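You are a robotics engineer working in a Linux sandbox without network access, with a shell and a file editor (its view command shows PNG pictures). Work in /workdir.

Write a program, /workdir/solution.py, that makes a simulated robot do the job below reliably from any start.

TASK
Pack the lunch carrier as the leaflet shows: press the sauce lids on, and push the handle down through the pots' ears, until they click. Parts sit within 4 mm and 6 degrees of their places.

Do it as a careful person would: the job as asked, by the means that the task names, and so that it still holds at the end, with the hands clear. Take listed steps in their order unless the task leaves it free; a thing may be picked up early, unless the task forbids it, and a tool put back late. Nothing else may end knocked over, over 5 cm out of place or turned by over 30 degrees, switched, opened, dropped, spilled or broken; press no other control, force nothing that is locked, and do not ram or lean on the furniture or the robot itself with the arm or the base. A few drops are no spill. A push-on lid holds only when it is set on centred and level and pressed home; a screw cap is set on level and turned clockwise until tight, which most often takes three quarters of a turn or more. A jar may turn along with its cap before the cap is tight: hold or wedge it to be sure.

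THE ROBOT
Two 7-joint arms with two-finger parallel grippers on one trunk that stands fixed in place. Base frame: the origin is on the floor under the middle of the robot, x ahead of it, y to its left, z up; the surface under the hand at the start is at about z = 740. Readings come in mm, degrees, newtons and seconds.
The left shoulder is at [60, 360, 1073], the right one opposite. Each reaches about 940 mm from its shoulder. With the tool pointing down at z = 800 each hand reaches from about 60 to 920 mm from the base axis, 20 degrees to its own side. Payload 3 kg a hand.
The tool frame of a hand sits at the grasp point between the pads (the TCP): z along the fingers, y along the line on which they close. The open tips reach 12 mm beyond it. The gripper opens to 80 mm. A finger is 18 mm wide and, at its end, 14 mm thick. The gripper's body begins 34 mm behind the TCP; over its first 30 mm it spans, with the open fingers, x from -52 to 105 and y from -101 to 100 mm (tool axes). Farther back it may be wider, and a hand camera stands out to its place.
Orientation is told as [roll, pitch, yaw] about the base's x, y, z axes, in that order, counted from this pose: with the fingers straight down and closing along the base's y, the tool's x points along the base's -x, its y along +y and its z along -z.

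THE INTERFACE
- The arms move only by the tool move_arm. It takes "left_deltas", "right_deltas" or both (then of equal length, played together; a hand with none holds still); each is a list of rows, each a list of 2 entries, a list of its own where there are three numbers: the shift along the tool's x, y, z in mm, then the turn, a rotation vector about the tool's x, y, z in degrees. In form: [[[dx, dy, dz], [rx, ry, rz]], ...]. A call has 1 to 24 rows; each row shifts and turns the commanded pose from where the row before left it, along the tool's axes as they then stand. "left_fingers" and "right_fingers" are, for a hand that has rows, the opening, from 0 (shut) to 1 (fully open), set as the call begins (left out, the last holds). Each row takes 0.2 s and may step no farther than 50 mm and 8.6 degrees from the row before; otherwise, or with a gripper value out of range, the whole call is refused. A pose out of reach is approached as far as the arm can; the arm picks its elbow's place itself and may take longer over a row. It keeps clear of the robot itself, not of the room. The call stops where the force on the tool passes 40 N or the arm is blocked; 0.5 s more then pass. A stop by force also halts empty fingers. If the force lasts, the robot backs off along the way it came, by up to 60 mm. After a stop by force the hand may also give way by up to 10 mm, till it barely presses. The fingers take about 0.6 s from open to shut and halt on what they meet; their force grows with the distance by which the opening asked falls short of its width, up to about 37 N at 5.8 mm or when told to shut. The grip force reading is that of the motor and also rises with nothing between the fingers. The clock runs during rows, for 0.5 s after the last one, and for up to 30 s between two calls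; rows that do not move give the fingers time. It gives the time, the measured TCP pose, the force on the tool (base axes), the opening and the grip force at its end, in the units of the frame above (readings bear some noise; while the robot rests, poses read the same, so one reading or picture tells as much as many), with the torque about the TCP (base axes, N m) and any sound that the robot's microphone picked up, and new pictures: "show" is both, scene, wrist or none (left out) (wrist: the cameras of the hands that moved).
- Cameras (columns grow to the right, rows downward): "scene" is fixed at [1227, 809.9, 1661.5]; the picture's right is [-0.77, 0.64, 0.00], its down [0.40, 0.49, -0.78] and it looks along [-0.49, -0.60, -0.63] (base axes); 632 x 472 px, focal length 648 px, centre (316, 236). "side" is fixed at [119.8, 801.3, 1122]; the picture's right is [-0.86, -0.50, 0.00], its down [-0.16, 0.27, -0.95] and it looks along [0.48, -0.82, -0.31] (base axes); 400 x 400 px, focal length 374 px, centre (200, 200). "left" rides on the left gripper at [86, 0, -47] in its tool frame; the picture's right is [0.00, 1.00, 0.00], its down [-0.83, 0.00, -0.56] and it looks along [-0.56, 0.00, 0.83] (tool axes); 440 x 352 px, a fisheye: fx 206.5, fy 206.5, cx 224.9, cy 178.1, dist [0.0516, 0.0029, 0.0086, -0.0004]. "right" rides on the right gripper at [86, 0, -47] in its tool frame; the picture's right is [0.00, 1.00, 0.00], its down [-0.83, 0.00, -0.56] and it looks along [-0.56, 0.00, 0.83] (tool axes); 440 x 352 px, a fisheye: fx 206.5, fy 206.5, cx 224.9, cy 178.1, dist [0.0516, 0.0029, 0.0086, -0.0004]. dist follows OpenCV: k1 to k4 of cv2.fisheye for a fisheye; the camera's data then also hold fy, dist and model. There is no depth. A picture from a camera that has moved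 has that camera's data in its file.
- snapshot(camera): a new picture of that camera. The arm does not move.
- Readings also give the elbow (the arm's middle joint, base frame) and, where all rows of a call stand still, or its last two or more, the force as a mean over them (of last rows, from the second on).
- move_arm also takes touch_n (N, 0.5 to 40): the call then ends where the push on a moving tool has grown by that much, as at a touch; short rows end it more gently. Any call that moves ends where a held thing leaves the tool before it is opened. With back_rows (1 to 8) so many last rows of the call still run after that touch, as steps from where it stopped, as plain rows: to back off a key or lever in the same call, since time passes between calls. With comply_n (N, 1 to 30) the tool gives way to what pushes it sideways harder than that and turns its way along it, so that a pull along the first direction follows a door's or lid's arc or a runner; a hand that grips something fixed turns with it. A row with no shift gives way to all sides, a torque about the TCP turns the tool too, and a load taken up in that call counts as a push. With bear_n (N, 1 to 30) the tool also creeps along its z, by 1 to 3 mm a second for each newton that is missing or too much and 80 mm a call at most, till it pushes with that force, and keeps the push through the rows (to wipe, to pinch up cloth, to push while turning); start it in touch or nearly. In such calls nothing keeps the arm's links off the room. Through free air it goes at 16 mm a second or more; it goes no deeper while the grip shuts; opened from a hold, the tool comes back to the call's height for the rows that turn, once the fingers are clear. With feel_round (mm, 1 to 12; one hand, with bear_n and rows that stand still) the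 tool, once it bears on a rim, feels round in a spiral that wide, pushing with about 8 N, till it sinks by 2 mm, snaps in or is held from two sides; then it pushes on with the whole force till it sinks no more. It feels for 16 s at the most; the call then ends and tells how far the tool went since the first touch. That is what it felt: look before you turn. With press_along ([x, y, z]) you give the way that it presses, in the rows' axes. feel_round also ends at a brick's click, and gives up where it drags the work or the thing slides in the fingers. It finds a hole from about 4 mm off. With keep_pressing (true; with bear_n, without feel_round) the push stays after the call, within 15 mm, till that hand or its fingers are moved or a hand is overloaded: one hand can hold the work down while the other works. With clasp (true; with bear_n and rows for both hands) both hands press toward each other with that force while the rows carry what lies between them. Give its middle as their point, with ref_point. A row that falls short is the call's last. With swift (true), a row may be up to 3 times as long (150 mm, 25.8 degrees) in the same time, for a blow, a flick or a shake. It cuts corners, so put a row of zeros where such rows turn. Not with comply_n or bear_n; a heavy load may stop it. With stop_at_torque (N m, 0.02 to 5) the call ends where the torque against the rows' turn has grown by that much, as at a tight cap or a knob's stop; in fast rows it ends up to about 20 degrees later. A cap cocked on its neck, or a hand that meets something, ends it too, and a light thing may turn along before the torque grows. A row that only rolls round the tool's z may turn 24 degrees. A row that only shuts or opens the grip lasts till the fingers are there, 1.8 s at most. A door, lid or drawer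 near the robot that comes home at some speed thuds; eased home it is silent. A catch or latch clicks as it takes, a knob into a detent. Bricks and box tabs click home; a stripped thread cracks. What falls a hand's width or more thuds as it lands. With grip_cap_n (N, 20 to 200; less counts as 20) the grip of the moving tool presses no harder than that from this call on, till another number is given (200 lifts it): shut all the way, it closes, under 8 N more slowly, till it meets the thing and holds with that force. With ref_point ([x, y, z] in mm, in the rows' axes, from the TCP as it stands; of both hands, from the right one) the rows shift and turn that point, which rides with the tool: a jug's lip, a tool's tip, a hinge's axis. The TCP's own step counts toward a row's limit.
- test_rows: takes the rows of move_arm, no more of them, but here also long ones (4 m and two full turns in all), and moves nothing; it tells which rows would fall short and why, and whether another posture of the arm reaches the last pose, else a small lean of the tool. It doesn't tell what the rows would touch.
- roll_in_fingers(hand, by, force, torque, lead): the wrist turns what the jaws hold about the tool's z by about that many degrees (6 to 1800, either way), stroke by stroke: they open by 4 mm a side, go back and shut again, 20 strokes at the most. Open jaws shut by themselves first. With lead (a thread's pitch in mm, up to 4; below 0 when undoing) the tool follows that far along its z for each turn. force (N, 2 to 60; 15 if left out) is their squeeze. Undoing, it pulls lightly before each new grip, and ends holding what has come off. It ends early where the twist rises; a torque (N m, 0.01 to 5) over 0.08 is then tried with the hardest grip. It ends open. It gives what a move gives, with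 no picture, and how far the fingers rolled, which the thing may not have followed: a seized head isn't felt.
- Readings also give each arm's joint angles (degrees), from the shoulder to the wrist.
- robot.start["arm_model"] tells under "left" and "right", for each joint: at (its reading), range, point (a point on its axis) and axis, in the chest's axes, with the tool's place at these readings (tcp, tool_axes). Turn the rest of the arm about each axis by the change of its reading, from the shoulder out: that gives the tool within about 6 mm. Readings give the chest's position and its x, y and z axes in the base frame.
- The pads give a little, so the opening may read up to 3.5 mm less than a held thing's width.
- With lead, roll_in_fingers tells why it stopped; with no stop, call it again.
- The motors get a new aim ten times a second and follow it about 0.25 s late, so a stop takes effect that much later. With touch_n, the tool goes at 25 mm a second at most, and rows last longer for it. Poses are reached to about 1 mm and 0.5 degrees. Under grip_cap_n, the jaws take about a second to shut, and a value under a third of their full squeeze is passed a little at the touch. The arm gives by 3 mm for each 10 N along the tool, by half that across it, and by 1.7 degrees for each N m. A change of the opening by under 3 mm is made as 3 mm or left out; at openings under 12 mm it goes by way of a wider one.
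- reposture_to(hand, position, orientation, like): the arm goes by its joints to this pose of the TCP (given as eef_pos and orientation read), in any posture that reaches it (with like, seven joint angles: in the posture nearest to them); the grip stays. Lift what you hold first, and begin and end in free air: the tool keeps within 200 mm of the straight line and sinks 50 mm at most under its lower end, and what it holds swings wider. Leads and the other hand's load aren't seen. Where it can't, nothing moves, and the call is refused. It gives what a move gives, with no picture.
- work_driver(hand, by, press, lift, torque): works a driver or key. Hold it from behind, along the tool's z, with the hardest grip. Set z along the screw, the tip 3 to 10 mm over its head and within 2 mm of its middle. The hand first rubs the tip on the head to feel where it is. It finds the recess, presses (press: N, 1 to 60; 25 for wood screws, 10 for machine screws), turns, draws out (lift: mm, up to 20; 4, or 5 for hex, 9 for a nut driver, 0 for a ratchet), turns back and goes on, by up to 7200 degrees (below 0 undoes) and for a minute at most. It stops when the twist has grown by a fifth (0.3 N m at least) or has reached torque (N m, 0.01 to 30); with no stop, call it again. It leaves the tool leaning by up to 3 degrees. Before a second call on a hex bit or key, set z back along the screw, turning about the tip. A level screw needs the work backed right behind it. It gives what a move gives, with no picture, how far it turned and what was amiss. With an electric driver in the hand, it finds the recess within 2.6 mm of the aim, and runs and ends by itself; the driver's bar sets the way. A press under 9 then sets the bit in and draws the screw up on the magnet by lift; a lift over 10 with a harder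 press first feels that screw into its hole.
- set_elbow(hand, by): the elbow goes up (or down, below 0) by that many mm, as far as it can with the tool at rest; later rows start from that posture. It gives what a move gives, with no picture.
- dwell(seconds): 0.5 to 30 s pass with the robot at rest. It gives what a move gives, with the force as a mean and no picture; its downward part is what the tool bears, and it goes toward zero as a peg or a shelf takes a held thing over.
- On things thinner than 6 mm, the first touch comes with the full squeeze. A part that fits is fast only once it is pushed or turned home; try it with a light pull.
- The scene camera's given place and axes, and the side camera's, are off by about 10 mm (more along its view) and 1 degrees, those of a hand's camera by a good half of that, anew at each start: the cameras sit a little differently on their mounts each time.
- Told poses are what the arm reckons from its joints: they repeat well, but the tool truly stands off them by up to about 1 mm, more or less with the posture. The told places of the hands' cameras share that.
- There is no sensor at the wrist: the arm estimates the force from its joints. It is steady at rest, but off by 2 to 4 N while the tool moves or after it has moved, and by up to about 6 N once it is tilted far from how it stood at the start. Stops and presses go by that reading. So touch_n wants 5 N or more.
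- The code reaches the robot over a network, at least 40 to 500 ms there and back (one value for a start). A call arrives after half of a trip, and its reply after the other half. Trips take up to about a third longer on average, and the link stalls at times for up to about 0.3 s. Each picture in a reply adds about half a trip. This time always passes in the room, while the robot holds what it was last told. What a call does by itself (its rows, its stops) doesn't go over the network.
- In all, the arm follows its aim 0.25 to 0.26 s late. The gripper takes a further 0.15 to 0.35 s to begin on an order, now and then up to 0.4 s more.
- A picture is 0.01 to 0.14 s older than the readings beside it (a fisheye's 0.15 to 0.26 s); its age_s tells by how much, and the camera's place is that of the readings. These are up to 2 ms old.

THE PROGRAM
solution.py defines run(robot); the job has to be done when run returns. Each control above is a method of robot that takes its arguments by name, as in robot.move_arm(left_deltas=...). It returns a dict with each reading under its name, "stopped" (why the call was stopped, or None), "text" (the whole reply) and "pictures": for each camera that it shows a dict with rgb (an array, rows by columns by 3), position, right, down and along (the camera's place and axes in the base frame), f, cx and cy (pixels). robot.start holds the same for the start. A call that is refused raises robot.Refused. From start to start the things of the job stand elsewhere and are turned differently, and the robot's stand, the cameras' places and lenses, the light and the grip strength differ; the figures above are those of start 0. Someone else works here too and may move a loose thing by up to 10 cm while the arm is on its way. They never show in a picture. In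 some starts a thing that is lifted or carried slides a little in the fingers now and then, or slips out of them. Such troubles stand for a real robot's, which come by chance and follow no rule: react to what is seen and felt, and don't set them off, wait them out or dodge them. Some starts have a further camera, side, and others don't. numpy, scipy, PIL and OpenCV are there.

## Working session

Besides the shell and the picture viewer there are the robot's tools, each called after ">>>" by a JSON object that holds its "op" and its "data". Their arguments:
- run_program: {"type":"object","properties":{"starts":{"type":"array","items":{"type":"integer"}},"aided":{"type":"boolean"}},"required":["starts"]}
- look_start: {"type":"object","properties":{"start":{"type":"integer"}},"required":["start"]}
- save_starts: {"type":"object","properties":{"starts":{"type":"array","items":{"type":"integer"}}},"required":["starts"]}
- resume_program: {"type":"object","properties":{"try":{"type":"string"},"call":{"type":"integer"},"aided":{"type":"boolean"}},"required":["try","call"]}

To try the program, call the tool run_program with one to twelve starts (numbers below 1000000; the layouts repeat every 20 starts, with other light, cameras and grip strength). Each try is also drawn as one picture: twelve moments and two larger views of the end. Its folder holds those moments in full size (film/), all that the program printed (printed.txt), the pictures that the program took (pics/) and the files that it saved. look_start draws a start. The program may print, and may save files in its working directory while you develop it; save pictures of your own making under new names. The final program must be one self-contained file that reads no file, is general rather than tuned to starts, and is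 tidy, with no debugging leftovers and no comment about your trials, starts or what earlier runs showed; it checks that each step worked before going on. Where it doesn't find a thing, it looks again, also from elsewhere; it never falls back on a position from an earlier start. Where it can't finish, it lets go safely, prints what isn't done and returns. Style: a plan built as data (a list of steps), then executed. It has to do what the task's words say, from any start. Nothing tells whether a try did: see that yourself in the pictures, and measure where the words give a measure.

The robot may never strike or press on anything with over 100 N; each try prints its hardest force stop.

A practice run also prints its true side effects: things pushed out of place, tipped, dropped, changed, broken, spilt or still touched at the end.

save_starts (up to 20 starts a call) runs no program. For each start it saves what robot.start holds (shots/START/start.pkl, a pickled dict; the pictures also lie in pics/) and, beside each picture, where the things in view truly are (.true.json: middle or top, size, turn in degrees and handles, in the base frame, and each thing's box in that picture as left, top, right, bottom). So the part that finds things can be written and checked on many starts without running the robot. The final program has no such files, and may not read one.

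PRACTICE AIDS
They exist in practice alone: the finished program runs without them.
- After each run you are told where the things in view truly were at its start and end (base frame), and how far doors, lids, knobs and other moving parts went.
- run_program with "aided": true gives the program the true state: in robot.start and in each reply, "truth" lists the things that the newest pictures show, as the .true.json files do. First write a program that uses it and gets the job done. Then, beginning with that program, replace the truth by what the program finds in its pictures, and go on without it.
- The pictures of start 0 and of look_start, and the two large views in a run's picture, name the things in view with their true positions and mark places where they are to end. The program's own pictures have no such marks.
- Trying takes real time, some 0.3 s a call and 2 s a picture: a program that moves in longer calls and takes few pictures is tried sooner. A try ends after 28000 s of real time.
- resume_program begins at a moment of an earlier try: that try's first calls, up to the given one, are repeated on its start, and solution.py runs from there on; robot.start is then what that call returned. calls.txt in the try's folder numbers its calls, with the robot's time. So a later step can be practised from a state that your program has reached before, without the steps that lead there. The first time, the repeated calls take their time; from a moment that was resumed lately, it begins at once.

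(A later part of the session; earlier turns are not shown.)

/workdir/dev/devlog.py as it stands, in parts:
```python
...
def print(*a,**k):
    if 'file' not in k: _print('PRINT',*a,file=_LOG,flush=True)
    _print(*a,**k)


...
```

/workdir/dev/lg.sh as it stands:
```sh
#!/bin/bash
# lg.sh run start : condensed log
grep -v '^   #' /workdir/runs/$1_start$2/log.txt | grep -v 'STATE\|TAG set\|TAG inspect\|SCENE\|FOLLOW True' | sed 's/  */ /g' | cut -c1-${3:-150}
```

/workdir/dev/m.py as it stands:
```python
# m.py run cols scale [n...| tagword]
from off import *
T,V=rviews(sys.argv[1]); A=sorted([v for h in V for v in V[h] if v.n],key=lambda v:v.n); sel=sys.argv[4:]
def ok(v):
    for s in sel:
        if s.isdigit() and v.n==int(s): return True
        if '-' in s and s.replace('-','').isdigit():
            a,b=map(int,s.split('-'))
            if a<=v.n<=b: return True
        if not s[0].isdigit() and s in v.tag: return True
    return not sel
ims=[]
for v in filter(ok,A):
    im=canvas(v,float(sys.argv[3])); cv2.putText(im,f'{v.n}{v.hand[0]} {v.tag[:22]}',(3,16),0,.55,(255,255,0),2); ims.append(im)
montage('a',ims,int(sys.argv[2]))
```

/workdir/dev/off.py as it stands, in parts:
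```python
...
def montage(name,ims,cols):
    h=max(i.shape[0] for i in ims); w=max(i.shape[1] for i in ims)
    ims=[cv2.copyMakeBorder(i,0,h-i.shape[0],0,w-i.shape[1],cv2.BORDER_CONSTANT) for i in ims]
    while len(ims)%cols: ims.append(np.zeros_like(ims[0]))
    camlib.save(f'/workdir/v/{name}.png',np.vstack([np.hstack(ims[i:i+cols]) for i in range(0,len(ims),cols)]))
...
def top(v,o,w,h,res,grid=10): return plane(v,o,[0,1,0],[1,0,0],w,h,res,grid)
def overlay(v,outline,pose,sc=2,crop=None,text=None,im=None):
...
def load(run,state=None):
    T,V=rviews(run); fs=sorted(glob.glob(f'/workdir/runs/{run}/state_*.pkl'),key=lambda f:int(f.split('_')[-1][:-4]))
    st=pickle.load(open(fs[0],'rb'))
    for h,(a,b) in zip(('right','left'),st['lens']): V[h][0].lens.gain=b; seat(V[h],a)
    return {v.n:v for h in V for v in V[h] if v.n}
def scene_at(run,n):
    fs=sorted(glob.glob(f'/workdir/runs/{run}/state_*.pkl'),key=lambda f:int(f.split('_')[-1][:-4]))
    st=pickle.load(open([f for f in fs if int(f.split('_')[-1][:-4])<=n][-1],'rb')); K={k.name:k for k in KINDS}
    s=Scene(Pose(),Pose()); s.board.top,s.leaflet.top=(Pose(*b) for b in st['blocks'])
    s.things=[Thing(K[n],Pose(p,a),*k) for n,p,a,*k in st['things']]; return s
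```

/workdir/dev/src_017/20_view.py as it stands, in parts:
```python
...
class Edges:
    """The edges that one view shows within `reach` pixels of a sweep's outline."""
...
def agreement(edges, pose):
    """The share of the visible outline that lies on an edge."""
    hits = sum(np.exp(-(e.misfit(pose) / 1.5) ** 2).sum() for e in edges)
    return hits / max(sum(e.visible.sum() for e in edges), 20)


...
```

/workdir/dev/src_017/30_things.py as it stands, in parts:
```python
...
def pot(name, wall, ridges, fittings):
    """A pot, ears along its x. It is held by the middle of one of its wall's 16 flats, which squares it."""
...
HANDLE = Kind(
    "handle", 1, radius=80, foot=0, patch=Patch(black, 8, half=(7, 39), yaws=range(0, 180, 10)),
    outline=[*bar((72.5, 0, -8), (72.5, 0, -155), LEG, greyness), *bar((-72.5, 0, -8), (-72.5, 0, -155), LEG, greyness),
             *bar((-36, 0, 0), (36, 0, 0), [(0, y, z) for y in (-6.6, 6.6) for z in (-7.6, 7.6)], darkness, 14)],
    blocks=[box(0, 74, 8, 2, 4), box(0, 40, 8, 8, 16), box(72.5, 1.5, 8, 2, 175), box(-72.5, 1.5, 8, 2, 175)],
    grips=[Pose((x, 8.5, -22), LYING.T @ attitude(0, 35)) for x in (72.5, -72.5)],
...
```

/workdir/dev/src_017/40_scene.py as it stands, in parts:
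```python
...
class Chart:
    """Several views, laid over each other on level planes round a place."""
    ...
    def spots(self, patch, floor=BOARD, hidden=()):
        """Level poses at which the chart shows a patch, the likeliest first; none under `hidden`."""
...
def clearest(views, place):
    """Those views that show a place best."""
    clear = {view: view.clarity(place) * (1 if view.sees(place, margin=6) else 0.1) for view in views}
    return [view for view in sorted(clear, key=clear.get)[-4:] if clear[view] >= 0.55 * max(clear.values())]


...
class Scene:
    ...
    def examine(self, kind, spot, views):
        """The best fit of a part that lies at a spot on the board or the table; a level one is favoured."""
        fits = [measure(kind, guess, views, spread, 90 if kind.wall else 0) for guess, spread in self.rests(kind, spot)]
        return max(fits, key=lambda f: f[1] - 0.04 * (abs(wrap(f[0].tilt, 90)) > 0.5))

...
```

```bash
cd /workdir/dev; cat > x_c.py <<'E'
import re,glob,numpy as np,collections
num=r'-?\d+\.?\d*'
np.set_printoptions(precision=1,suppress=True)
res=collections.defaultdict(lambda:collections.defaultdict(list))
for f in sorted(glob.glob('/workdir/runs/017*/log.txt')):
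    seq=[]; yaw=None; fresh=False
    for l in open(f):
        if l.startswith('TAG take'): hand=l.split()[2][0]; fresh=True
        if l.startswith('FOLLOW True') and ' pot[' in l: yaw=float(re.search(r'\]y('+num+')',l).group(1))
        if l.startswith('LOWER'): eyaw=float(re.search(r'end \[[^\]]*\]y('+num+')',l).group(1))
        if l.startswith('CHECK') and fresh:
            fresh=False; k=' '.join(l.split()[1:3]).replace(' err','')
            if k=='sauce lid': continue
            e=np.array(list(map(float,re.findall(num,re.search(r'err \[([^\]]*)\]',l).group(1)))))[:2]
            a=np.radians(yaw); e=np.array([[np.cos(a),-np.sin(a)],[np.sin(a),np.cos(a)]])@e
            seq.append((k,hand,e))
    print(f[-11:-8],re.sub(' +',' ',' '.join(f'{k[0] if k[0]!="s" else "u"}{h}{e}' for k,h,e in seq)))
    for g in (0,.2,.3,.4):
        b=np.zeros(2)
        for k,h,e in seq:
            res[k][g].append(np.linalg.norm(e-b)); b+=g*np.clip(e-b,-2,2)
for k in res: print(k,{g:(round(float(np.sqrt(np.mean(np.square(v)))),2),round(float(max(v)),1)) for g,v in res[k].items()})
E
python3 x_c.py
```

```text
200 pr[-1.3 -0.2] pr[-0.4 0.8] pr[ 0.4 -0.3] pr[-0.3 -0.3] yr[-1.2 0. ] cr[-0.9 -0.2] cr[-1.1 0.2] cr[ 0.5 -0.1] cr[-0.9 -0.4] gr[-1. -0.9] ul[-0.7 -0.5] ul[-0.2 -1.7] rl[-0.7 -1.5]
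202 pr[0.3 0.2] pr[0.1 0.4] pr[0.3 0.5] pr[0.6 1.9] yr[0.7 1.3] cr[-0.4 0.6] cr[ 1.6 -0.4] cr[0.7 0.2] cr[0.7 1.1] gr[0.1 1. ] ul[ 0.5 -0.6] ul[0.9 0.6]
204 pr[-1. -0.7] pr[0.7 0.8] pr[0.2 1.4] pr[-0.3 0.3] yr[-0.6 -1.1] cr[-1.3 -0.3] cr[ 0.1 -0.2] cr[ 0.1 -0.2] cr[-1.1 -0.6] gr[-0.5 -1.5] ur[ 0.1 -0.2] ur[ 0.4 -0.4] rl[-1. -2.3]
205 pr[0.4 0.3] pr[1.3 0.4] pr[1.9 1.1] pr[-0. -0.2] yl[0.9 0.2] cr[ 0.6 -0.6] cr[ 0.2 -0.1] cr[ 0.4 -1. ] cr[ 0.2 -0. ] gr[ 0.4 -0.1] ur[ 1.1 -0.5] ul[0.7 0.3] rl[ 0.1 -0. ]
207 pr[-2.1 1.2] pr[-1.8 0.4] pr[-2. 0.6] pr[-1.3 1. ] yr[-1.5 0.2] cr[-2.3 -0.2] cr[-1.4 1.6] cr[-1.1 1.2] cr[-2.3 0.6] gr[-2. 0.] ul[-1.1 -0. ] ul[-1. -0.5] rl[ 0.2 -1.4]
209 pr[1.4 0.9] pr[0.6 1.1] pr[0.1 0.6] pr[1.1 0.4] yr[0.4 0.8] cr[-0.1 -0.5] cr[-0.7 0.6] cr[-0.2 -0.1] cr[1.5 1.8] gr[0.8 1.3] ul[ 1.3 -0.4] ul[0.8 0.6] rl[-0.7 0.6]
212 pr[ 0.8 -0.1] pr[1.2 0.7] pr[2.3 1.3] pr[0. 1.] yr[-0.1 0.6] cr[0.9 0.1] cr[0.2 0.2] cr[1.5 1.1] cr[ 1.2 -0.1] gr[0.4 0.9] ul[1.8 0.1] ul[1.1 1.4] rl[1.1 1.1]
213 pr[0.3 0.5] pr[1.4 0.8] pr[1.7 1.9] pr[-1.2 2.4] yr[0.2 0.9] cr[ 1.4 -0. ] cr[ 0.4 -0.7] cr[ 1.2 -0.6] cr[ 1.2 -0.7] gr[ 1. -0.2] ur[ 1.3 -0.5] ul[-0.2 0.3] rl[ 1.2 -0.6]
215 pr[-1.7 1.4] pr[-1.6 1.6] pr[-0.1 0.7] pr[-1. 0.1] yr[-0.8 0.2] cr[-0.9 0.4] cr[-0.2 1.2] cr[-1.5 0.1] cr[ 0.1 -0.3] gr[-0.9 -0.8] ul[-0.2 -0.9] ul[-0.5 0.4] rl[ 0. -1.2]
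216 pr[ 0.4 -0. ] pr[1.7 1.1] pr[ 1.4 -0.1] pr[-0.3 0.9] yl[1.7 0.2] cr[ 0.4 -0.7] cr[1.2 0.9] cr[1.2 1. ] cr[0.4 0.2] gr[0.6 0.1] ul[2.1 0.5] ul[ 0.6 -0.4] rl[0.2 0.6]
217 pr[-0.1 0.5] pr[0.8 0. ] pr[-2.2 0.1] pr[-0. 0.9] yr[-1.5 0.1] cr[-0.3 0.4] cr[ 0.4 -0.4] cr[-1.8 0.3] cr[-0.8 -1.2] gr[-1.2 0.5] ur[0.2 0. ] ul[ 0.1 -0.2] rl[-1.6 -0.9]
218 pr[-0. 1.2] pr[1.6 0.2] pr[ 0.7 -0. ] pr[ 2.1 -0.7] yr[0.4 0.9] cr[-0.1 1.1] cr[0.3 1. ] cr[0.2 0.5] cr[0.8 0.5] gr[0.4 1.2] ul[1. 0.4] ul[0.5 1. ] rl[-0.3 -0.1]
potato {0: (1.47, 2.7), 0.2: (1.33, 2.6), 0.3: (1.31, 2.6), 0.4: (1.3, 2.6)}
yellow pot {0: (1.19, 1.7), 0.2: (0.9, 1.5), 0.3: (0.91, 1.6), 0.4: (0.96, 1.7)}
corn slice {0: (1.21, 2.4), 0.2: (0.99, 2.1), 0.3: (1.02, 2.2), 0.4: (1.04, 2.3)}
green pot {0: (1.25, 2.0), 0.2: (0.8, 1.3), 0.3: (0.77, 1.2), 0.4: (0.76, 1.1)}
sauce cup {0: (1.13, 2.2), 0.2: (0.9, 1.4), 0.3: (0.93, 1.4), 0.4: (0.96, 1.5)}
red lid {0: (1.4, 2.5), 0.2: (1.33, 2.3), 0.3: (1.31, 2.2), 0.4: (1.3, 2.1)}
```

```bash
cd /workdir/dev; show(){ echo "== $1"; grep -v "FOLLOW\|STATE" /workdir/runs/017_start$1/log.txt | grep -m1 -B$3 -A$4 "PRINT.*$2" | sed 's/  */ /g' | cut -c1-165; }; show 204 met 8 0; show 209 met 8 0; show 218 missed 9 0;  show 205 missed 9 0; show 216 "made out" 6 0; for s in 204 209 218 205 216; do ./lg.sh 017 $s 110 | grep -A3 "PRINT.*\(met\|missed\|made out\)" | tail -2; done
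```

```text
== 204
TAG take right cost 31 potato[ 704.8 -361.2 747.9]y0.0t0.0 pick [ 700.5 -363.7 772.4]rpy[-0. -7. 30.] put [ 615.7 -127.5 777.2]rpy[ 0. -7. 135.]
 #39 l t89 n21 [479.7, 520.6, 1039.7] [-0.3, -0.1, 0.1] F [-0.6, -1.2, -0.5] g 79.9 0.0
 #40 r t92 n11 {'fingers': 0.6} [700.6, -363.2, 901.7] [0.0, -6.9, 30.1] F [0.0, 0.3, 0.1] g 48.1 0.0
 #41 r t93 n1 {'show': 'wrist'} [700.3, -363.7, 901.5] [0.0, -6.9, 30.0] F [-0.6, 0.7, 0.6] g 48.1 0.1
 #42 r t95 n6 [696.7, -366.0, 811.6] [0.0, -6.9, 30.1] F [-1.0, -0.4, 0.7] g 48.1 0.1
 #43 r t96 n1 {'show': 'wrist'} [696.7, -366.1, 811.8] [0.0, -6.9, 30.0] F [-0.9, -0.1, 0.7] g 48.1 0.0
 #44 r t97 n1 [698.3, -365.4, 792.4] [0.1, -6.9, 30.0] F [-1.7, -0.5, 3.2] g 48.1 0.0
 #45 r t98 n8 {'touch_n': 7} [698.5, -365.3, 792.3] [-0.2, -7.0, 29.9] F [-0.4, -0.4, 1.6] g 48.1 0.1 stopped in row 3 (right hand): the force on the tool changed by
PRINT a potato into each quarter of the blue pot: the fingers met something on their way to the potato
== 209
TAG take right cost 30 potato[ 597.6 -248.6 747.7]y0.0t0.0 pick [ 592.6 -248.6 772.2]rpy[-0. -7. 0.] put [625.8 -30.6 777.1]rpy[-0. -7. 55.]
 #39 l t90 n21 [480.1, 519.9, 1040.6] [0.1, 0.2, 0.0] F [-1.6, 0.0, 1.9] g 80.0 0.1
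 #40 r t93 n12 {'fingers': 0.6} [592.8, -249.1, 903.0] [0.0, -6.8, -0.2] F [-2.4, -1.3, 0.1] g 48.0 0.1
 #41 r t94 n1 {'show': 'wrist'} [592.9, -249.2, 903.0] [0.0, -6.8, -0.1] F [-2.4, -1.5, 0.0] g 48.0 0.0
 #42 r t96 n6 [587.9, -249.1, 812.2] [0.0, -6.8, -0.2] F [-1.3, 0.0, 0.4] g 48.0 0.1
 #43 r t97 n1 {'show': 'wrist'} [587.8, -249.1, 812.2] [0.0, -6.8, -0.1] F [-1.1, 0.1, 0.2] g 48.0 0.1
 #44 r t98 n1 [589.0, -249.0, 792.3] [-0.1, -7.2, -0.1] F [-2.0, -0.3, 3.6] g 48.1 0.3
 #45 r t99 n8 {'touch_n': 7} [590.2, -249.2, 792.3] [-0.1, -7.3, -0.2] F [-2.7, -1.1, 1.9] g 48.0 0.0 stopped in row 3 (right hand): the force on the tool changed by
PRINT a potato into each quarter of the blue pot: the fingers met something on their way to the potato
== 218
CHECK potato err [ 1.2 -0. 0. ]y-0.0t0.0 agree 0.89 | true-est [ 0. -1.4 0. ] tilt 0
TAG take right cost 39 potato[ 729.4 -258.6 748. ]y-0.0t0.0 pick [ 724.6 -259.9 772.5]rpy[ 0. -7. 15.] put [663.4 -25.1 777. ]rpy[ 0. -7. 45.]
 #57 r t118 n20 {'fingers': 0.6} [724.7, -259.8, 902.0] [0.2, -6.9, 15.0] F [-0.8, 1.0, -1.5] g 48.4 0.0
 #58 r t119 n1 {'show': 'wrist'} [724.6, -259.5, 902.0] [0.1, -6.9, 15.1] F [-0.6, 1.3, -1.6] g 48.4 0.1
 #59 r t121 n6 [720.6, -261.9, 812.0] [0.1, -6.9, 15.2] F [-0.8, -0.7, 1.4] g 48.4 0.1
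 #60 r t122 n1 {'show': 'wrist'} [720.7, -262.0, 812.1] [0.1, -6.9, 15.2] F [-0.6, -0.7, 1.3] g 48.4 0.0
 #61 r t123 n1 [722.5, -260.9, 792.6] [0.1, -6.9, 15.2] F [-0.7, -0.2, 1.4] g 48.4 0.1
 #62 r t125 n8 {'touch_n': 7} [725.0, -260.7, 772.3] [0.1, -6.9, 15.2] F [-2.2, 1.6, 1.5] g 48.4 0.0
 #63 r t129 n5 {'grip_cap_n': 20.0, 'fingers': 0.0} [725.1, -260.8, 772.4] [0.1, -6.9, 15.2] F [-2.1, 1.5, 1.6] g 0.0 33.6
PRINT a potato into each quarter of the blue pot: the fingers missed the potato
== 205
CHECK potato err [-0.2 -0. 0. ]y0.0t0.0 agree 0.95 | true-est [-0.6 1. -0. ] tilt 0
TAG take right cost 4 yellow pot[684.3 24.4 748. ]y-90.0t0.2 pick [631.2 -11.2 790.2]rpy[ 0. -0. 124.] put [ 587.4 -186.3 835.2]rpy[ 0. -0. 124.]
 #108 r t216 n7 {'fingers': 0.28} [630.6, -11.1, 920.4] [0.4, 0.1, 123.7] F [-1.5, -0.2, 1.1] g 22.0 0.1
 #109 r t216 n1 {'show': 'wrist'} [630.8, -11.4, 920.3] [0.3, 0.1, 123.7] F [-1.4, -0.4, 1.2] g 22.0 0.2
 #110 r t218 n6 [630.9, -11.5, 829.5] [0.0, 0.1, 123.7] F [-0.6, -0.3, 0.3] g 22.0 0.0
 #111 r t219 n1 {'show': 'wrist'} [630.8, -11.3, 829.9] [0.0, 0.1, 123.6] F [-0.4, -0.3, 0.4] g 22.0 0.1
 #112 r t220 n1 [630.5, -11.4, 810.0] [-0.1, 0.1, 123.6] F [0.2, 0.8, 2.0] g 22.0 0.0
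 #113 r t222 n7 {'touch_n': 7} [630.7, -10.9, 790.2] [-0.1, 0.1, 123.7] F [1.1, 0.2, 1.4] g 22.0 0.2
 #114 r t224 n5 {'grip_cap_n': 200, 'fingers': 0.0} [630.7, -10.9, 790.1] [-0.1, 0.1, 123.7] F [1.2, 0.1, 1.5] g 0.0 29.3
PRINT the yellow pot onto the blue one: the fingers missed the yellow pot
== 216
CHECK potato err [ 0.9 0.3 -0. ]y-0.0t0.0 agree 0.89 | true-est [-1.4 0.1 0.2] tilt 0
TAG take right cost 7 yellow pot[684.7 123.9 748.1]y-90.0t0.1 pick [631.6 88.3 790.2]rpy[ 0. -0. 124.] put [588.7 -86.1 835.3]rpy[ 0. -0. 123.]
 #132 r t301 n7 {'fingers': 0.28} [631.5, 88.3, 919.5] [0.2, 0.0, 123.7] F [-0.5, 0.8, -0.8] g 22.0 0.1
 #133 r t302 n1 {'show': 'wrist'} [631.8, 87.9, 919.7] [0.1, 0.0, 123.7] F [-0.8, 0.7, -0.6] g 22.0 0.0
 #134 r t304 n6 [631.7, 88.4, 829.8] [0.2, 0.0, 123.8] F [-0.7, 1.0, -2.3] g 22.0 0.0
 #135 r t305 n1 {'show': 'wrist'} [631.9, 88.2, 830.1] [0.1, 0.0, 123.8] F [-0.2, 1.1, -2.6] g 22.0 0.0
PRINT the yellow pot onto the blue one: the yellow pot can't be made out from near
TAG take right cost 31 potato[ 723.8 -385.4 747.8]y0.0t0.0 pick [ 719. -386.7 772.3]rpy[-0. -7. 15.] put [ 616
TOOK True potato[ 723.6 -384.7 748.3]y15.0t0.0 | true-est [ 1.4 -1.3 24.3] tilt 0
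TAG take right cost 30 potato[ 601.1 -279.5 747.8]y-0.0t0.0 pick [ 601.1 -284.5 772.3]rpy[ 0. -7. 90.] put [62
TOOK True potato[ 601.3 -279.9 748.1]y90.0t0.0 | true-est [ 0.7 -0.1 25.5] tilt 2
TAG take right cost 39 potato[ 724. -338.9 747.7]y0.0t0.0 pick [ 719. -338.9 772.2]rpy[-0. -7. 0.] put [664.3 
TOOK True potato[ 724.2 -338.5 748.1]y-0.0t0.0 | true-est [-0.2 -1.5 25.5] tilt 1
TAG take left cost 7 yellow pot[664.6 91.4 748.1]y-89.5t0.1 pick [601.8 103.3 790.3]rpy[ -0. 0. -101.] put [ 5
TOOK True yellow pot[665. 91.2 747.9]y91.1t0.2 | true-est [-1.1 0.9 24.1] tilt 1 yaw -0.1
TAG take left cost 4 yellow pot[630. 153.5 748.2]y87.5t0.1 pick [567.9 168.7 790.3]rpy[ -0. -0. -104.] put [57
TOOK True yellow pot[630.4 153. 748. ]y87.8t0.2 | true-est [-0.5 1. 24. ] tilt 0 yaw 0.2
```

```bash
cd /workdir/dev; grep -v "FOLLOW\|STATE" /workdir/runs/017_start215/log.txt | awk '/TAG take .* handle/{f=1} f' | grep "show\|TAG take\|PRINT\|SCENE\|TOOK\|HOLD\|LOWER\|THREAD" | grep -B1 "PRINT\|TAG take\|TOOK\|HOLD\|THREAD" | sed 's/  */ /g' | cut -c1-175 | head -24; ./lg.sh 017 215 200 | tail -12
```

```text
TAG take left cost 18 handle[374.9 402. 756. ]y89.9t90.0 pick [352.9 474.5 764.5]rpy[ 0. 35. -0.] put [631. 21.8 922.4]rpy[ 0. -55. 1.]
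 #391 l t884 n1 {'show': 'wrist'} [352.8, 474.0, 894.8] [0.2, 34.9, -0.2] F [-1.2, -1.3, 1.0] g 21.6 0.1 J [-113 10 96 148 -20 70 -1]
PRINT the handle pushed down through the ears: the handle is not where it was seen
--
SCENE handle[369.8 75. 756. ]y90.1t90.0
TAG take left cost 17 handle[369.8 75. 756. ]y90.1t90.0 pick [347.7 147.5 764.5]rpy[ 0. 35. 0.] put [631.3 21.8 922.4]rpy[ 0. -55. 1.]
 #409 l t925 n1 {'show': 'wrist'} [347.8, 148.3, 895.4] [-0.3, 35.2, -0.2] F [-1.3, -1.4, 1.6] g 21.5 0.1 J [-96 -6 125 142 22 69 13]
PRINT the handle pushed down through the ears: the handle is not where it was seen
--
SCENE handle[375.5 402. 756. ]y89.4t90.0
TAG take left cost 15 handle[375.5 402. 756. ]y89.4t90.0 pick [354.3 474.7 764.5]rpy[-0. 35. -1.] put [631.1 21.7 922.4]rpy[ 0. -55. 1.]
 #427 l t966 n1 {'show': 'wrist'} [354.2, 475.2, 895.4] [0.1, 35.0, -0.6] F [-0.6, -1.6, 1.1] g 21.4 0.0 J [-99 -10 84 148 -1 66 -18]
PRINT the handle pushed down through the ears: the handle is not where it was seen
--
SCENE handle[375.9 405. 756. ]y88.4t90.0
TAG take left cost 15 handle[375.9 405. 756. ]y88.4t90.0 pick [355.9 478.1 764.5]rpy[ 0. 35. -2.] put [631.1 21.8 922.4]rpy[ 0. -55. 1.]
 #445 l t1006 n1 {'show': 'wrist'} [355.5, 477.8, 894.3] [-0.2, 35.2, -1.8] F [-0.7, -2.0, 1.4] g 21.8 0.1 J [-104 -30 90 147 17 69 -36]
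PRINT the handle pushed down through the ears: the handle is not where it was seen
--
SCENE handle[375.5 399. 756. ]y87.9t90.0
TAG take left cost 15 handle[375.5 399. 756. ]y87.9t90.0 pick [356.2 472.2 764.5]rpy[-0. 35. -2.] put [631.1 21.8 922.4]rpy[ 0. -55. 1.]
 #463 l t1047 n1 {'show': 'wrist'} [356.6, 472.0, 894.8] [0.0, 34.8, -2.0] F [-1.1, -1.6, 0.3] g 21.2 0.1 J [-102 -40 91 147 26 72 -43]
PRINT the handle pushed down through the ears: the handle is not where it was seen
--
TAG take right cost 26 handle[ 679. -384. 756.]y90.0t90.0 pick [ 657. -456.5 764.5]rpy[ 0. 35. -0.] put [ 633.6 -123.1 922.2]rpy[ 0. -55. 1.]
TOOK True handle[ 685.1 -384.3 756. ]y90.0t90.0
HOLD handle slide -6.3 agree 0.79 used True
LOWER short 110.5 end [640.7 -51.2 944.2]y91.0t0.2 is [ 640.5 -51.4 1055. ]y91.1t0.2
THREAD short 110.5 is [ 640.6 -55.2 1054.8]y91.2t0.1
HOLD handle slide -3.9 agree 0.64 used True
LOWER short 105.0 end [640.9 -51. 944.2]y91.0t0.2 is [ 641.6 -50.8 1049.6]y90.7t0.6
THREAD short -1.0 is [640.3 -49.8 942.7]y91.3t0.4
TAG press
PRESS True z 944.9
PRINT The lunch carrier is packed.
cpu 37.7
```

```bash
cd /workdir/dev; grep -o "handle\[[^]]*\]y[-0-9.]*" /workdir/runs/017_start215/log.txt | uniq -c; grep -n "TAG survey\|SCENE\|TAG begin" /workdir/runs/017_start215/log.txt | cut -c1-40 | tr '\n' ' '; cat off.py; python3 m.py 017_start215 4 0.8 391-407
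```

```text
      1 handle[376.5 401.9 756. ]y87.7
      1 handle[376.3 405.  756. ]y91.4
      1 handle[369.4  75.  756. ]y90.1
      2 handle[374.9 402.  756. ]y89.9
      2 handle[369.8  75.  756. ]y90.1
      2 handle[375.5 402.  756. ]y89.4
      2 handle[375.9 405.  756. ]y88.4
      2 handle[375.5 399.  756. ]y87.9
      2 handle[373.7 399.  756. ]y89.3
      2 handle[ 679. -384.  756.]y90.0
      1 handle[ 685.1 -384.3  756. ]y90.0
1:TAG begin 40:SCENE blue pot[638.9 -49.2 747.8]y90. 405:TAG survey sauce lid 426:SCENE red lid[745.8 370.6 747.9]y-0. 443:TAG survey sauce lid 464:SCENE red lid[746.  370.3 747.9]y-0. 527:TAG survey red lid 543:SCENE red lid[745.2 370.5 747.9]y-0. 578:TAG survey handle 594:SCENE handle[369.8  75.  756. ]y90.1 602:TAG survey handle 618:SCENE handle[375.5 402.  756. ]y89.4 626:TAG survey handle 642:SCENE handle[375.9 405.  756. ]y88.4 650:TAG survey handle 666:SCENE handle[375.5 399.  756. ]y87.9 674:TAG survey handle 690:SCENE handle[373.7 399.  756. ]y89.3 698:TAG survey handle 714:SCENE handle[ 679. -384.  756.]y90.0 import glob, json, os, sys, pickle, numpy as np, cv2, time
import camlib, rec
src=''.join(open(f).read() for f in sorted(glob.glob('/workdir/dev/src/*.py')))
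open('/tmp/sol_off.py','w').write(src)
exec(compile(src,'/tmp/sol_off.py','exec'),globals())
np.set_printoptions(precision=2,suppress=True,linewidth=200)
def canvas(v,sc=2): return cv2.resize(np.clip(v.rgb*v.lens.gain,0,255).astype(np.uint8),None,fx=sc,fy=sc,interpolation=cv2.INTER_CUBIC)
def dots(im,uv,col,sc=2,r=1):
    for p in np.asarray(uv).reshape(-1,2):
        if np.all(np.abs(p)<5000): cv2.circle(im,(int(round(((p[0]+.5)*sc-.5)*16)),int(round(((p[1]+.5)*sc-.5)*16))),int(r*16),col,-1,cv2.LINE_AA,4)
def montage(name,ims,cols):
    h=max(i.shape[0] for i in ims); w=max(i.shape[1] for i in ims)
    ims=[cv2.copyMakeBorder(i,0,h-i.shape[0],0,w-i.shape[1],cv2.BORDER_CONSTANT) for i in ims]
    while len(ims)%cols: ims.append(np.zeros_like(ims[0]))
    camlib.save(f'/workdir/v/{name}.png',np.vstack([np.hstack(ims[i:i+cols]) for i in range(0,len(ims),cols)]))
def plane(v,o,ex,ey,w,h,res,grid=10):
    gx,gy=np.meshgrid(np.arange(-w/2,w/2,res),np.arange(-h/2,h/2,res))
    im=np.clip(v.colours(np.asarray(o,float)+gx[...,None]*np.asarray(ex)+gy[...,None]*np.asarray(ey)),0,255).astype(np.uint8).copy()
    if grid:
        for g in np.arange(-(w//2//grid)*grid,w/2+1,grid):
            for k in np.arange(-(h//2//grid)*grid,h/2+1,grid):
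                cv2.circle(im,(int(round((g+w/2)/res)),int(round((k+h/2)/res))),2 if (g==0 or k==0) else 1,(0,255,255),-1)
    return im
def top(v,o,w,h,res,grid=10): return plane(v,o,[0,1,0],[1,0,0],w,h,res,grid)
def overlay(v,outline,pose,sc=2,crop=None,text=None,im=None):
    im=canvas(v,sc) if im is None else im; P=[]
    for s in outline:
        e=Edges(v,s,pose,2); uv=v.project(pose@e.points); P.append(uv)
        dots(im,uv[e.good],(0,255,0),sc,1); dots(im,uv[e.visible&~e.good],(255,0,255),sc,1)
    if crop:
        c=(np.concatenate(P).mean(0)*sc).astype(int); im=cv2.getRectSubPix(im,(crop,crop),(float(c[0]),float(c[1])))
    if text: cv2.putText(im,text,(3,14),0,.45,(255,255,0),1)
    return im
def rviews(run):
    R=rec.load(run); out={}
    for h in ('right','left'):
        L=Lens(); out[h]=[]
        for n,name,kw,r in R:
            if 'rgb' in (r.get('pictures') or {}).get(h,{}):
                ro,pi,ya=r[h+'_orientation']
                v=View(r['pictures'][h],Pose(r[h+'_eef_pos'],attitude(ya,pi,ro)),r[h+'_finger_gap'],L); v.tag=r['tag'] or 'start'; v.n=n; v.truth=r.get('truth'); v.hand=h; out[h].append(v)
        if out[h]: L.balance(out[h][1:4] or out[h])
    return R[0][3].get('truth'),out
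def seat(views,x):
    views[0].lens.seat=np.array(x)
    for v in views: v.reseat()
def tpose(t):
    return upright(vec(*t['centre'][:2],t['centre'][2]-t['size'][2]/2),t['yaw'])
def load(run,state=None):
    T,V=rviews(run); fs=sorted(glob.glob(f'/workdir/runs/{run}/state_*.pkl'),key=lambda f:int(f.split('_')[-1][:-4]))
    st=pickle.load(open(fs[0],'rb'))
    for h,(a,b) in zip(('right','left'),st['lens']): V[h][0].lens.gain=b; seat(V[h],a)
    return {v.n:v for h in V for v in V[h] if v.n}
def scene_at(run,n):
    fs=sorted(glob.glob(f'/workdir/runs/{run}/state_*.pkl'),key=lambda f:int(f.split('_')[-1][:-4]))
    st=pickle.load(open([f for f in fs if int(f.split('_')[-1][:-4])<=n][-1],'rb')); K={k.name:k for k in KINDS}
    s=Scene(Pose(),Pose()); s.board.top,s.leaflet.top=(Pose(*b) for b in st['blocks'])
    s.things=[Thing(K[n],Pose(p,a),*k) for n,p,a,*k in st['things']]; return s
```

View /workdir/v/a.png

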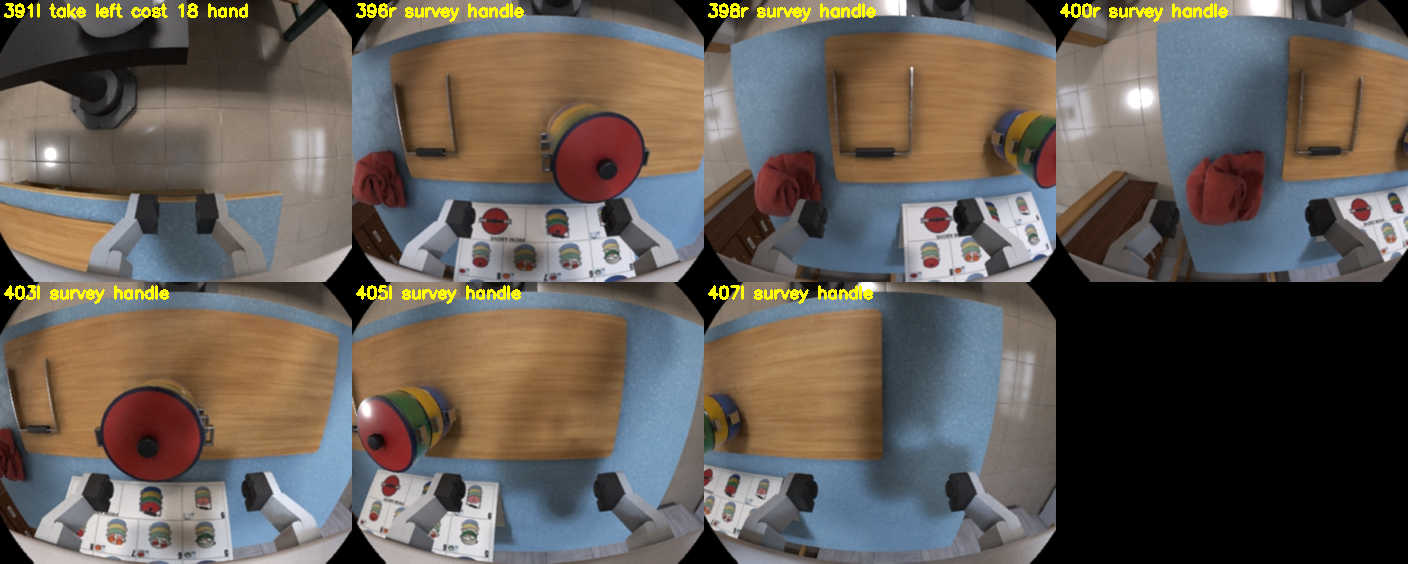

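```bash
cd /workdir/dev; cat > x_hd.py <<'E'
from off import *
import re
for run in sorted(glob.glob('/workdir/runs/017*')):
    run=run.split('/')[-1]; V=load(run); sc=scene_at(run,45)
    views=[v for n,v in V.items() if v.tag=='begin']
    sets=[views]+([[V[n] for n in (396,398,400,403,405,407)]] if '215' in run else [])
    for views in sets:
        ch=Chart(views); out=[]
        for spot in itertools.islice(ch.spots(HANDLE.patch,hidden=[sc.leaflet]),5):
            p,a=sc.examine(HANDLE,spot,clearest(views,spot.place))
            out.append(f'{np.round(p.place[:2])}{a:.2f}')
        print(run[-3:],'board',np.round(sc.board.top.place[:2]),*out)
E
python3 x_hd.py | sed 's/  */ /g'
```

```text
200 board [600. -51.] [ 679. -386.]0.58 [ 743. -514.]0.22 [586. -56.]0.08 [ 369. -384.]0.10 [369. 114.]0.05
202 board [600. -51.] [ 679. -385.]0.69 [ 375. -384.]0.13 [633. -48.]0.13 [374. 121.]0.05 [636. 114.]0.13
204 board [ 600. -153.] [ 679. -486.]0.69 [ 590. -149.]0.09 [ 373. -360.]0.11 [436. -21.]0.15 [377. 235.]0.10
205 board [ 600. -153.] [ 680. -487.]0.71 [ 591. -151.]0.09 [ 368. -103.]0.05 [ 376. -373.]0.07 [380. 60.]0.05
207 board [597. -51.] [ 678. -385.]0.63 [691. -37.]0.13 [585. -44.]0.12 [ 371. -384.]0.11 [371. -84.]0.07
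209 board [600. -51.] [ 680. -385.]0.59 [ 742. -513.]0.22 [550. -72.]0.13 [ 368. -376.]0.08 [367. -66.]0.05
212 board [603. -51.] [ 681. -385.]0.62 [ 383. -367.]0.10 [594. -54.]0.09 [ 743. -512.]0.23 [371. 131.]0.07
213 board [ 600. -153.] [ 681. -486.]0.72 [ 368. -113.]0.03 [ 374. -362.]0.10 [378. 233.]0.11 [ 591. -156.]0.08
215 board [600. -51.] [ 679. -385.]0.54 [377. 402.]0.61 [375. 530.]0.44 [ 749. -513.]0.23 [ 359. -840.]0.28
215 board [600. -51.] [ 679. -385.]0.54 [377. 402.]0.46 [370. 75.]0.56 [ 369. -150.]0.46 [378. 531.]0.47
216 board [603. -54.] [ 681. -386.]0.68 [ 380. -364.]0.09 [593. -48.]0.10 [692. 133.]0.13 [ 743. -514.]0.24
217 board [ 600. -198.] [ 683. -531.]0.69 [ 371. -372.]0.06 [735. -8.]0.14 [374. 236.]0.09 [ 532. -206.]0.12
218 board [600. -51.] [ 680. -385.]0.60 [ 374. -385.]0.14 [589. -45.]0.10 [ 688. -491.]0.24 [ 374. -218.]0.08
```

```bash
cd /workdir/dev; cat > x_hd.py <<'E'
from off import *
rows=[]; ims=[]
for run in sorted(glob.glob('/workdir/runs/017*')):
    run=run.split('/')[-1]; V=load(run); sc=scene_at(run,45)
    views=[v for n,v in V.items() if v.tag=='begin']
    ch=Chart(views); spot=next(ch.spots(HANDLE.patch,hidden=[sc.leaflet])); cv=clearest(views,spot.place)
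    p,a=sc.examine(HANDLE,spot,cv)
    print(run[-3:],len(cv),round(a,2),[round(agreement([Edges(v,s,p,2) for v in cv],p)*max(sum(Edges(v,s,p,2).visible.sum() for v in cv),20)/max(1,sum(Edges(v,s,p,2).visible.sum() for v in cv)),2) for s in HANDLE.outline])
    if run[-3:] in ('215','200'): ims+=[overlay(v,HANDLE.outline,p,3,480) for v in cv[-2:]]
montage('a',ims,4)
E
python3 x_hd.py | sed 's/np.float64//g'
```

```text
200 3 0.58 [(0.62), (0.5), (0.38), (0.41), (0.92), (0.92)]
202 2 0.69 [(0.89), (0.43), (0.59), (0.6), (0.92), (0.92)]
204 2 0.69 [(0.82), (0.47), (0.42), (0.75), (0.93), (0.95)]
205 2 0.71 [(0.87), (0.47), (0.43), (0.86), (0.91), (0.91)]
207 3 0.63 [(0.61), (0.73), (0.42), (0.36), (0.97), (0.97)]
209 3 0.59 [(0.64), (0.57), (0.4), (0.37), (0.91), (0.92)]
212 2 0.62 [(0.77), (0.36), (0.52), (0.5), (0.86), (0.89)]
213 2 0.72 [(0.86), (0.47), (0.41), (0.88), (0.95), (0.94)]
215 3 0.54 [(0.58), (0.44), (0.38), (0.33), (0.92), (0.92)]
216 2 0.68 [(0.9), (0.46), (0.57), (0.57), (0.86), (0.92)]
217 2 0.69 [(0.56), (0.5), (0.46), (0.9), (0.96), (0.97)]
218 3 0.6 [(0.61), (0.57), (0.48), (0.39), (0.88), (0.92)]
```

View /workdir/v/a.png

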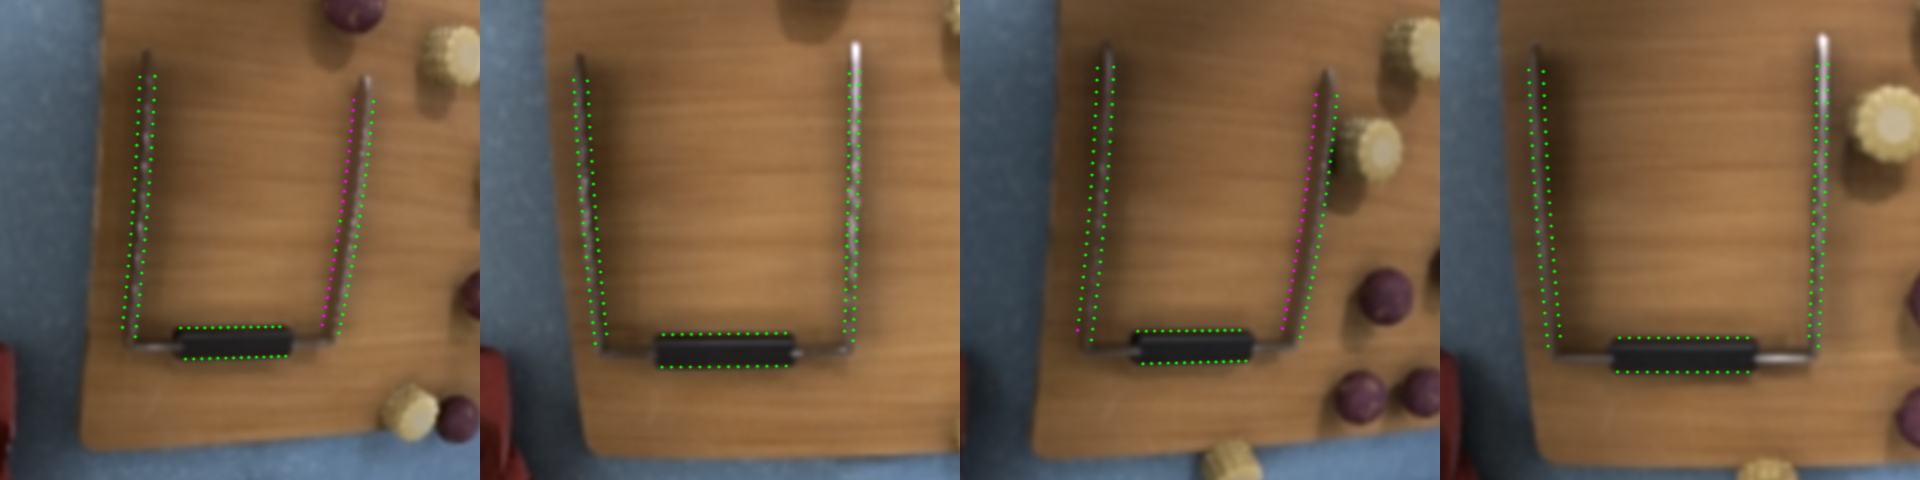

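```bash
cd /workdir/dev; for s in 200 204 205 207 209 212 213 215 216 217 218; do echo -n "$s "; ./lg.sh 017 $s 140 | awk '/TAG take .* handle/{f=1} f' | grep "TOOK\|HOLD\|LOWER\|THREAD" | sed 's/ end .*//; s/ is .*//; s/handle//; s/used .*//; s/True//' | tr '\n' ' '; echo; done; grep -v "FOLLOW\|STATE" /workdir/runs/017_start212/log.txt | awk '/TAG take .* handle/{f=1} f' | sed 's/  */ /g; s/ J .*//; s/stopped in.*/STOP/' | cut -c1-130 | sed -n 2,40p
```

```text
200 TOOK  [ 679.4 -386. 756. ]y89.9t90.0 HOLD  slide 0.0 agree 0.77  LOWER short -1.2 THREAD short -1.2 
204 TOOK  [ 680.3 -484.9 756. ]y90.0t90.0 HOLD  slide 0.0 agree 0.78  LOWER short -1.0 THREAD short -1.0 
205 TOOK  [ 681.3 -485.1 756. ]y89.9t90.0 HOLD  slide 0.0 agree 0.82  LOWER short -2.0 THREAD short -2.0 
207 TOOK  [ 679.6 -384.6 756. ]y89.9t90.0 HOLD  slide 0.0 agree 0.84  LOWER short 1.2 THREAD short 1.2 
209 TOOK  [ 680.5 -384.9 756. ]y90.1t90.0 HOLD  slide 0.0 agree 0.52  LOWER short -0.5 THREAD short -0.5 
212 TOOK  [ 686.8 -384.5 756. ]y89.9t90.0 HOLD  slide -6.8 agree 0.74  LOWER short 109.8 THREAD short -0.3 
213 TOOK  [ 680.8 -485.1 756. ]y89.9t90.0 HOLD  slide 0.0 agree 0.78  LOWER short -1.3 THREAD short -1.3 
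215 TOOK  [ 685.1 -384.3 756. ]y90.0t90.0 HOLD  slide -6.3 agree 0.79  LOWER short 110.5 THREAD short 110.5 HOLD  slide -3.9 agree 0.64  LOWER short 105.0 THREAD short -1.0 
216 TOOK  [ 681.3 -386.5 756. ]y89.9t90.0 HOLD  slide 0.0 agree 0.70  LOWER short 0.9 THREAD short 0.9 
217 TOOK  [ 683.3 -530.3 756. ]y90.3t90.0 HOLD  slide 0.0 agree 0.68  LOWER short -1.6 THREAD short -1.6 
218 TOOK  [ 681.1 -384.4 756. ]y90.1t90.0 HOLD  slide 0.0 agree 0.76  LOWER short 0.2 THREAD short 0.2 
 #354 l t719 n22 [480.5, 520.5, 1040.1] [-0.2, 0.3, -0.1] F [-0.5, -2.2, 0.1] g 28.6 0.2
 #355 r t722 n9 {'fingers': 0.27} [659.9, -457.1, 893.8] [-0.1, 34.8, -0.2] F [-2.1, 0.3, 2.2] g 21.1 0.1
 #356 r t722 n1 {'show': 'wrist'} [659.9, -457.1, 893.9] [-0.1, 34.7, -0.3] F [-2.1, 0.4, 2.3] g 21.1 0.1
 #357 r t725 n6 [682.7, -456.7, 796.7] [0.0, 35.1, 0.1] F [-1.3, 0.2, 2.4] g 21.1 0.1
 #358 r t726 n1 {'show': 'wrist'} [682.7, -456.7, 796.8] [0.0, 35.1, 0.1] F [-1.4, 0.2, 2.5] g 21.1 0.0
 #359 r t727 n1 [677.4, -456.8, 780.8] [-0.1, 35.1, 0.1] F [-2.2, -0.1, 1.7] g 21.1 0.1
 #360 r t729 n8 {'touch_n': 7} [665.8, -456.3, 764.5] [-0.1, 35.1, 0.1] F [-0.1, -0.4, 2.4] g 21.1 0.1
 #361 r t731 n5 {'grip_cap_n': 200, 'fingers': 0.0} [665.8, -456.3, 764.5] [0.0, 35.0, 0.1] F [0.0, -0.4, 2.6] g 2.7 36.1
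 #362 r t733 n6 [665.4, -456.4, 789.2] [-0.2, 35.0, 0.0] F [-0.2, 0.3, 1.1] g 2.7 36.2
TOOK True handle[ 686.8 -384.5 756. ]y89.9t90.0
TAG set handle
 #363 r t738 n18 [635.8, -122.6, 984.6] [0.2, -0.1, -1.5] F [0.6, -0.9, 0.9] g 2.7 36.8
 #364 r t739 n1 {'show': 'wrist'} [635.9, -122.9, 984.2] [0.2, -0.1, -1.5] F [0.7, -0.9, 0.9] g 2.7 35.7
HOLD handle slide -6.8 agree 0.74 used True
 #365 r t742 n11 [634.7, -122.1, 1086.1] [-0.2, -54.6, -1.2] F [2.5, 1.4, 0.0] g 2.7 35.8
 #366 r t743 n2 [635.1, -122.4, 1060.0] [-0.2, -54.6, -1.2] F [1.4, 0.7, 2.6] g 2.7 35.9
 #367 r t745 n24 {'touch_n': 7} [634.3, -122.5, 1039.9] [0.0, -54.6, -1.4] F [3.0, -0.7, 3.3] g 2.7 35.9
LOWER short 109.8 end [644.4 -49.3 944.3]y88.5t0.1 is [ 644.5 -50.2 1054.3]y88.7t0.4
 #368 r t747 n3 [633.8, -119.4, 1043.0] [-0.1, -54.9, -1.8] F [2.3, -0.4, 1.1] g 2.7 36.6
 #369 r t752 n24 {'touch_n': 7} [633.8, -119.8, 956.0] [-0.3, -54.9, -1.5] F [2.1, 0.8, 3.6] g 2.7 36.4
 #370 r t754 n8 {'touch_n': 7} [633.7, -119.9, 929.8] [-0.4, -54.9, -1.4] F [1.3, -1.3, 4.0] g 2.7 35.7
THREAD short -0.3 is [644.3 -47.6 944. ]y88.4t0.0
 #371 r t756 n5 {'fingers': 0.17} [634.3, -119.4, 929.1] [-0.4, -54.9, -1.4] F [0.3, 0.7, 3.6] g 13.5 0.0
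 #372 r t759 n7 [597.2, -118.5, 955.6] [-0.4, -54.9, -1.4] F [2.3, -0.4, 1.8] g 13.5 0.1
 #373 r t764 n22 {'fingers': 0.5} [644.6, -50.5, 991.1] [0.0, 0.0, 87.9] F [0.1, 2.0, 2.0] g 39.7 0.0
 #374 r t766 n6 [644.5, -49.8, 954.6] [0.1, 0.0, 88.0] F [-1.3, 0.3, 3.2] g 39.7 0.0
 #375 r t767 n2 {'touch_n': 7} [644.8, -50.1, 946.7] [0.1, 0.0, 88.0] F [-0.7, 1.1, 2.8] g 39.7 0.0
 #376 r t769 n5 {'grip_cap_n': 200, 'fingers': 0.0} [644.4, -49.9, 947.0] [0.3, 0.0, 88.2] F [-1.6, 1.2, 2.1] g 14.3 36.4
TAG press
 #377 r t772 n10 {'bear_n': 24} [643.5, -50.4, 945.3] [0.1, 0.0, 88.0] F [-8.5, -5.1, 23.1] g 14.3 36.0 heard: snap
PRESS True z 945.3
 #378 r t775 n5 {'fingers': 0.5} [643.5, -50.4, 945.2] [0.0, -0.2, 88.0] F [-1.2, 1.6, 3.6] g 40.2 0.2
 #379 r t777 n7 [644.6, -50.6, 994.5] [0.0, -0.2, 88.0] F [1.6, 1.1, 1.8] g 40.2 0.1
PRINT The lunch carrier is packed.
 #380 r t781 n16 [480.9, -519.9, 1043.1] [-0.2, 0.2, -0.1] F [-0.2, 2.2, 2.0] g 40.2 0.0
 #381 l t782 n1 [480.6, 520.2, 1040.0] [-0.1, 0.3, -0.2] F [-0.2, -0.1, -0.4] g 28.6 0.1
cpu 25.3
```

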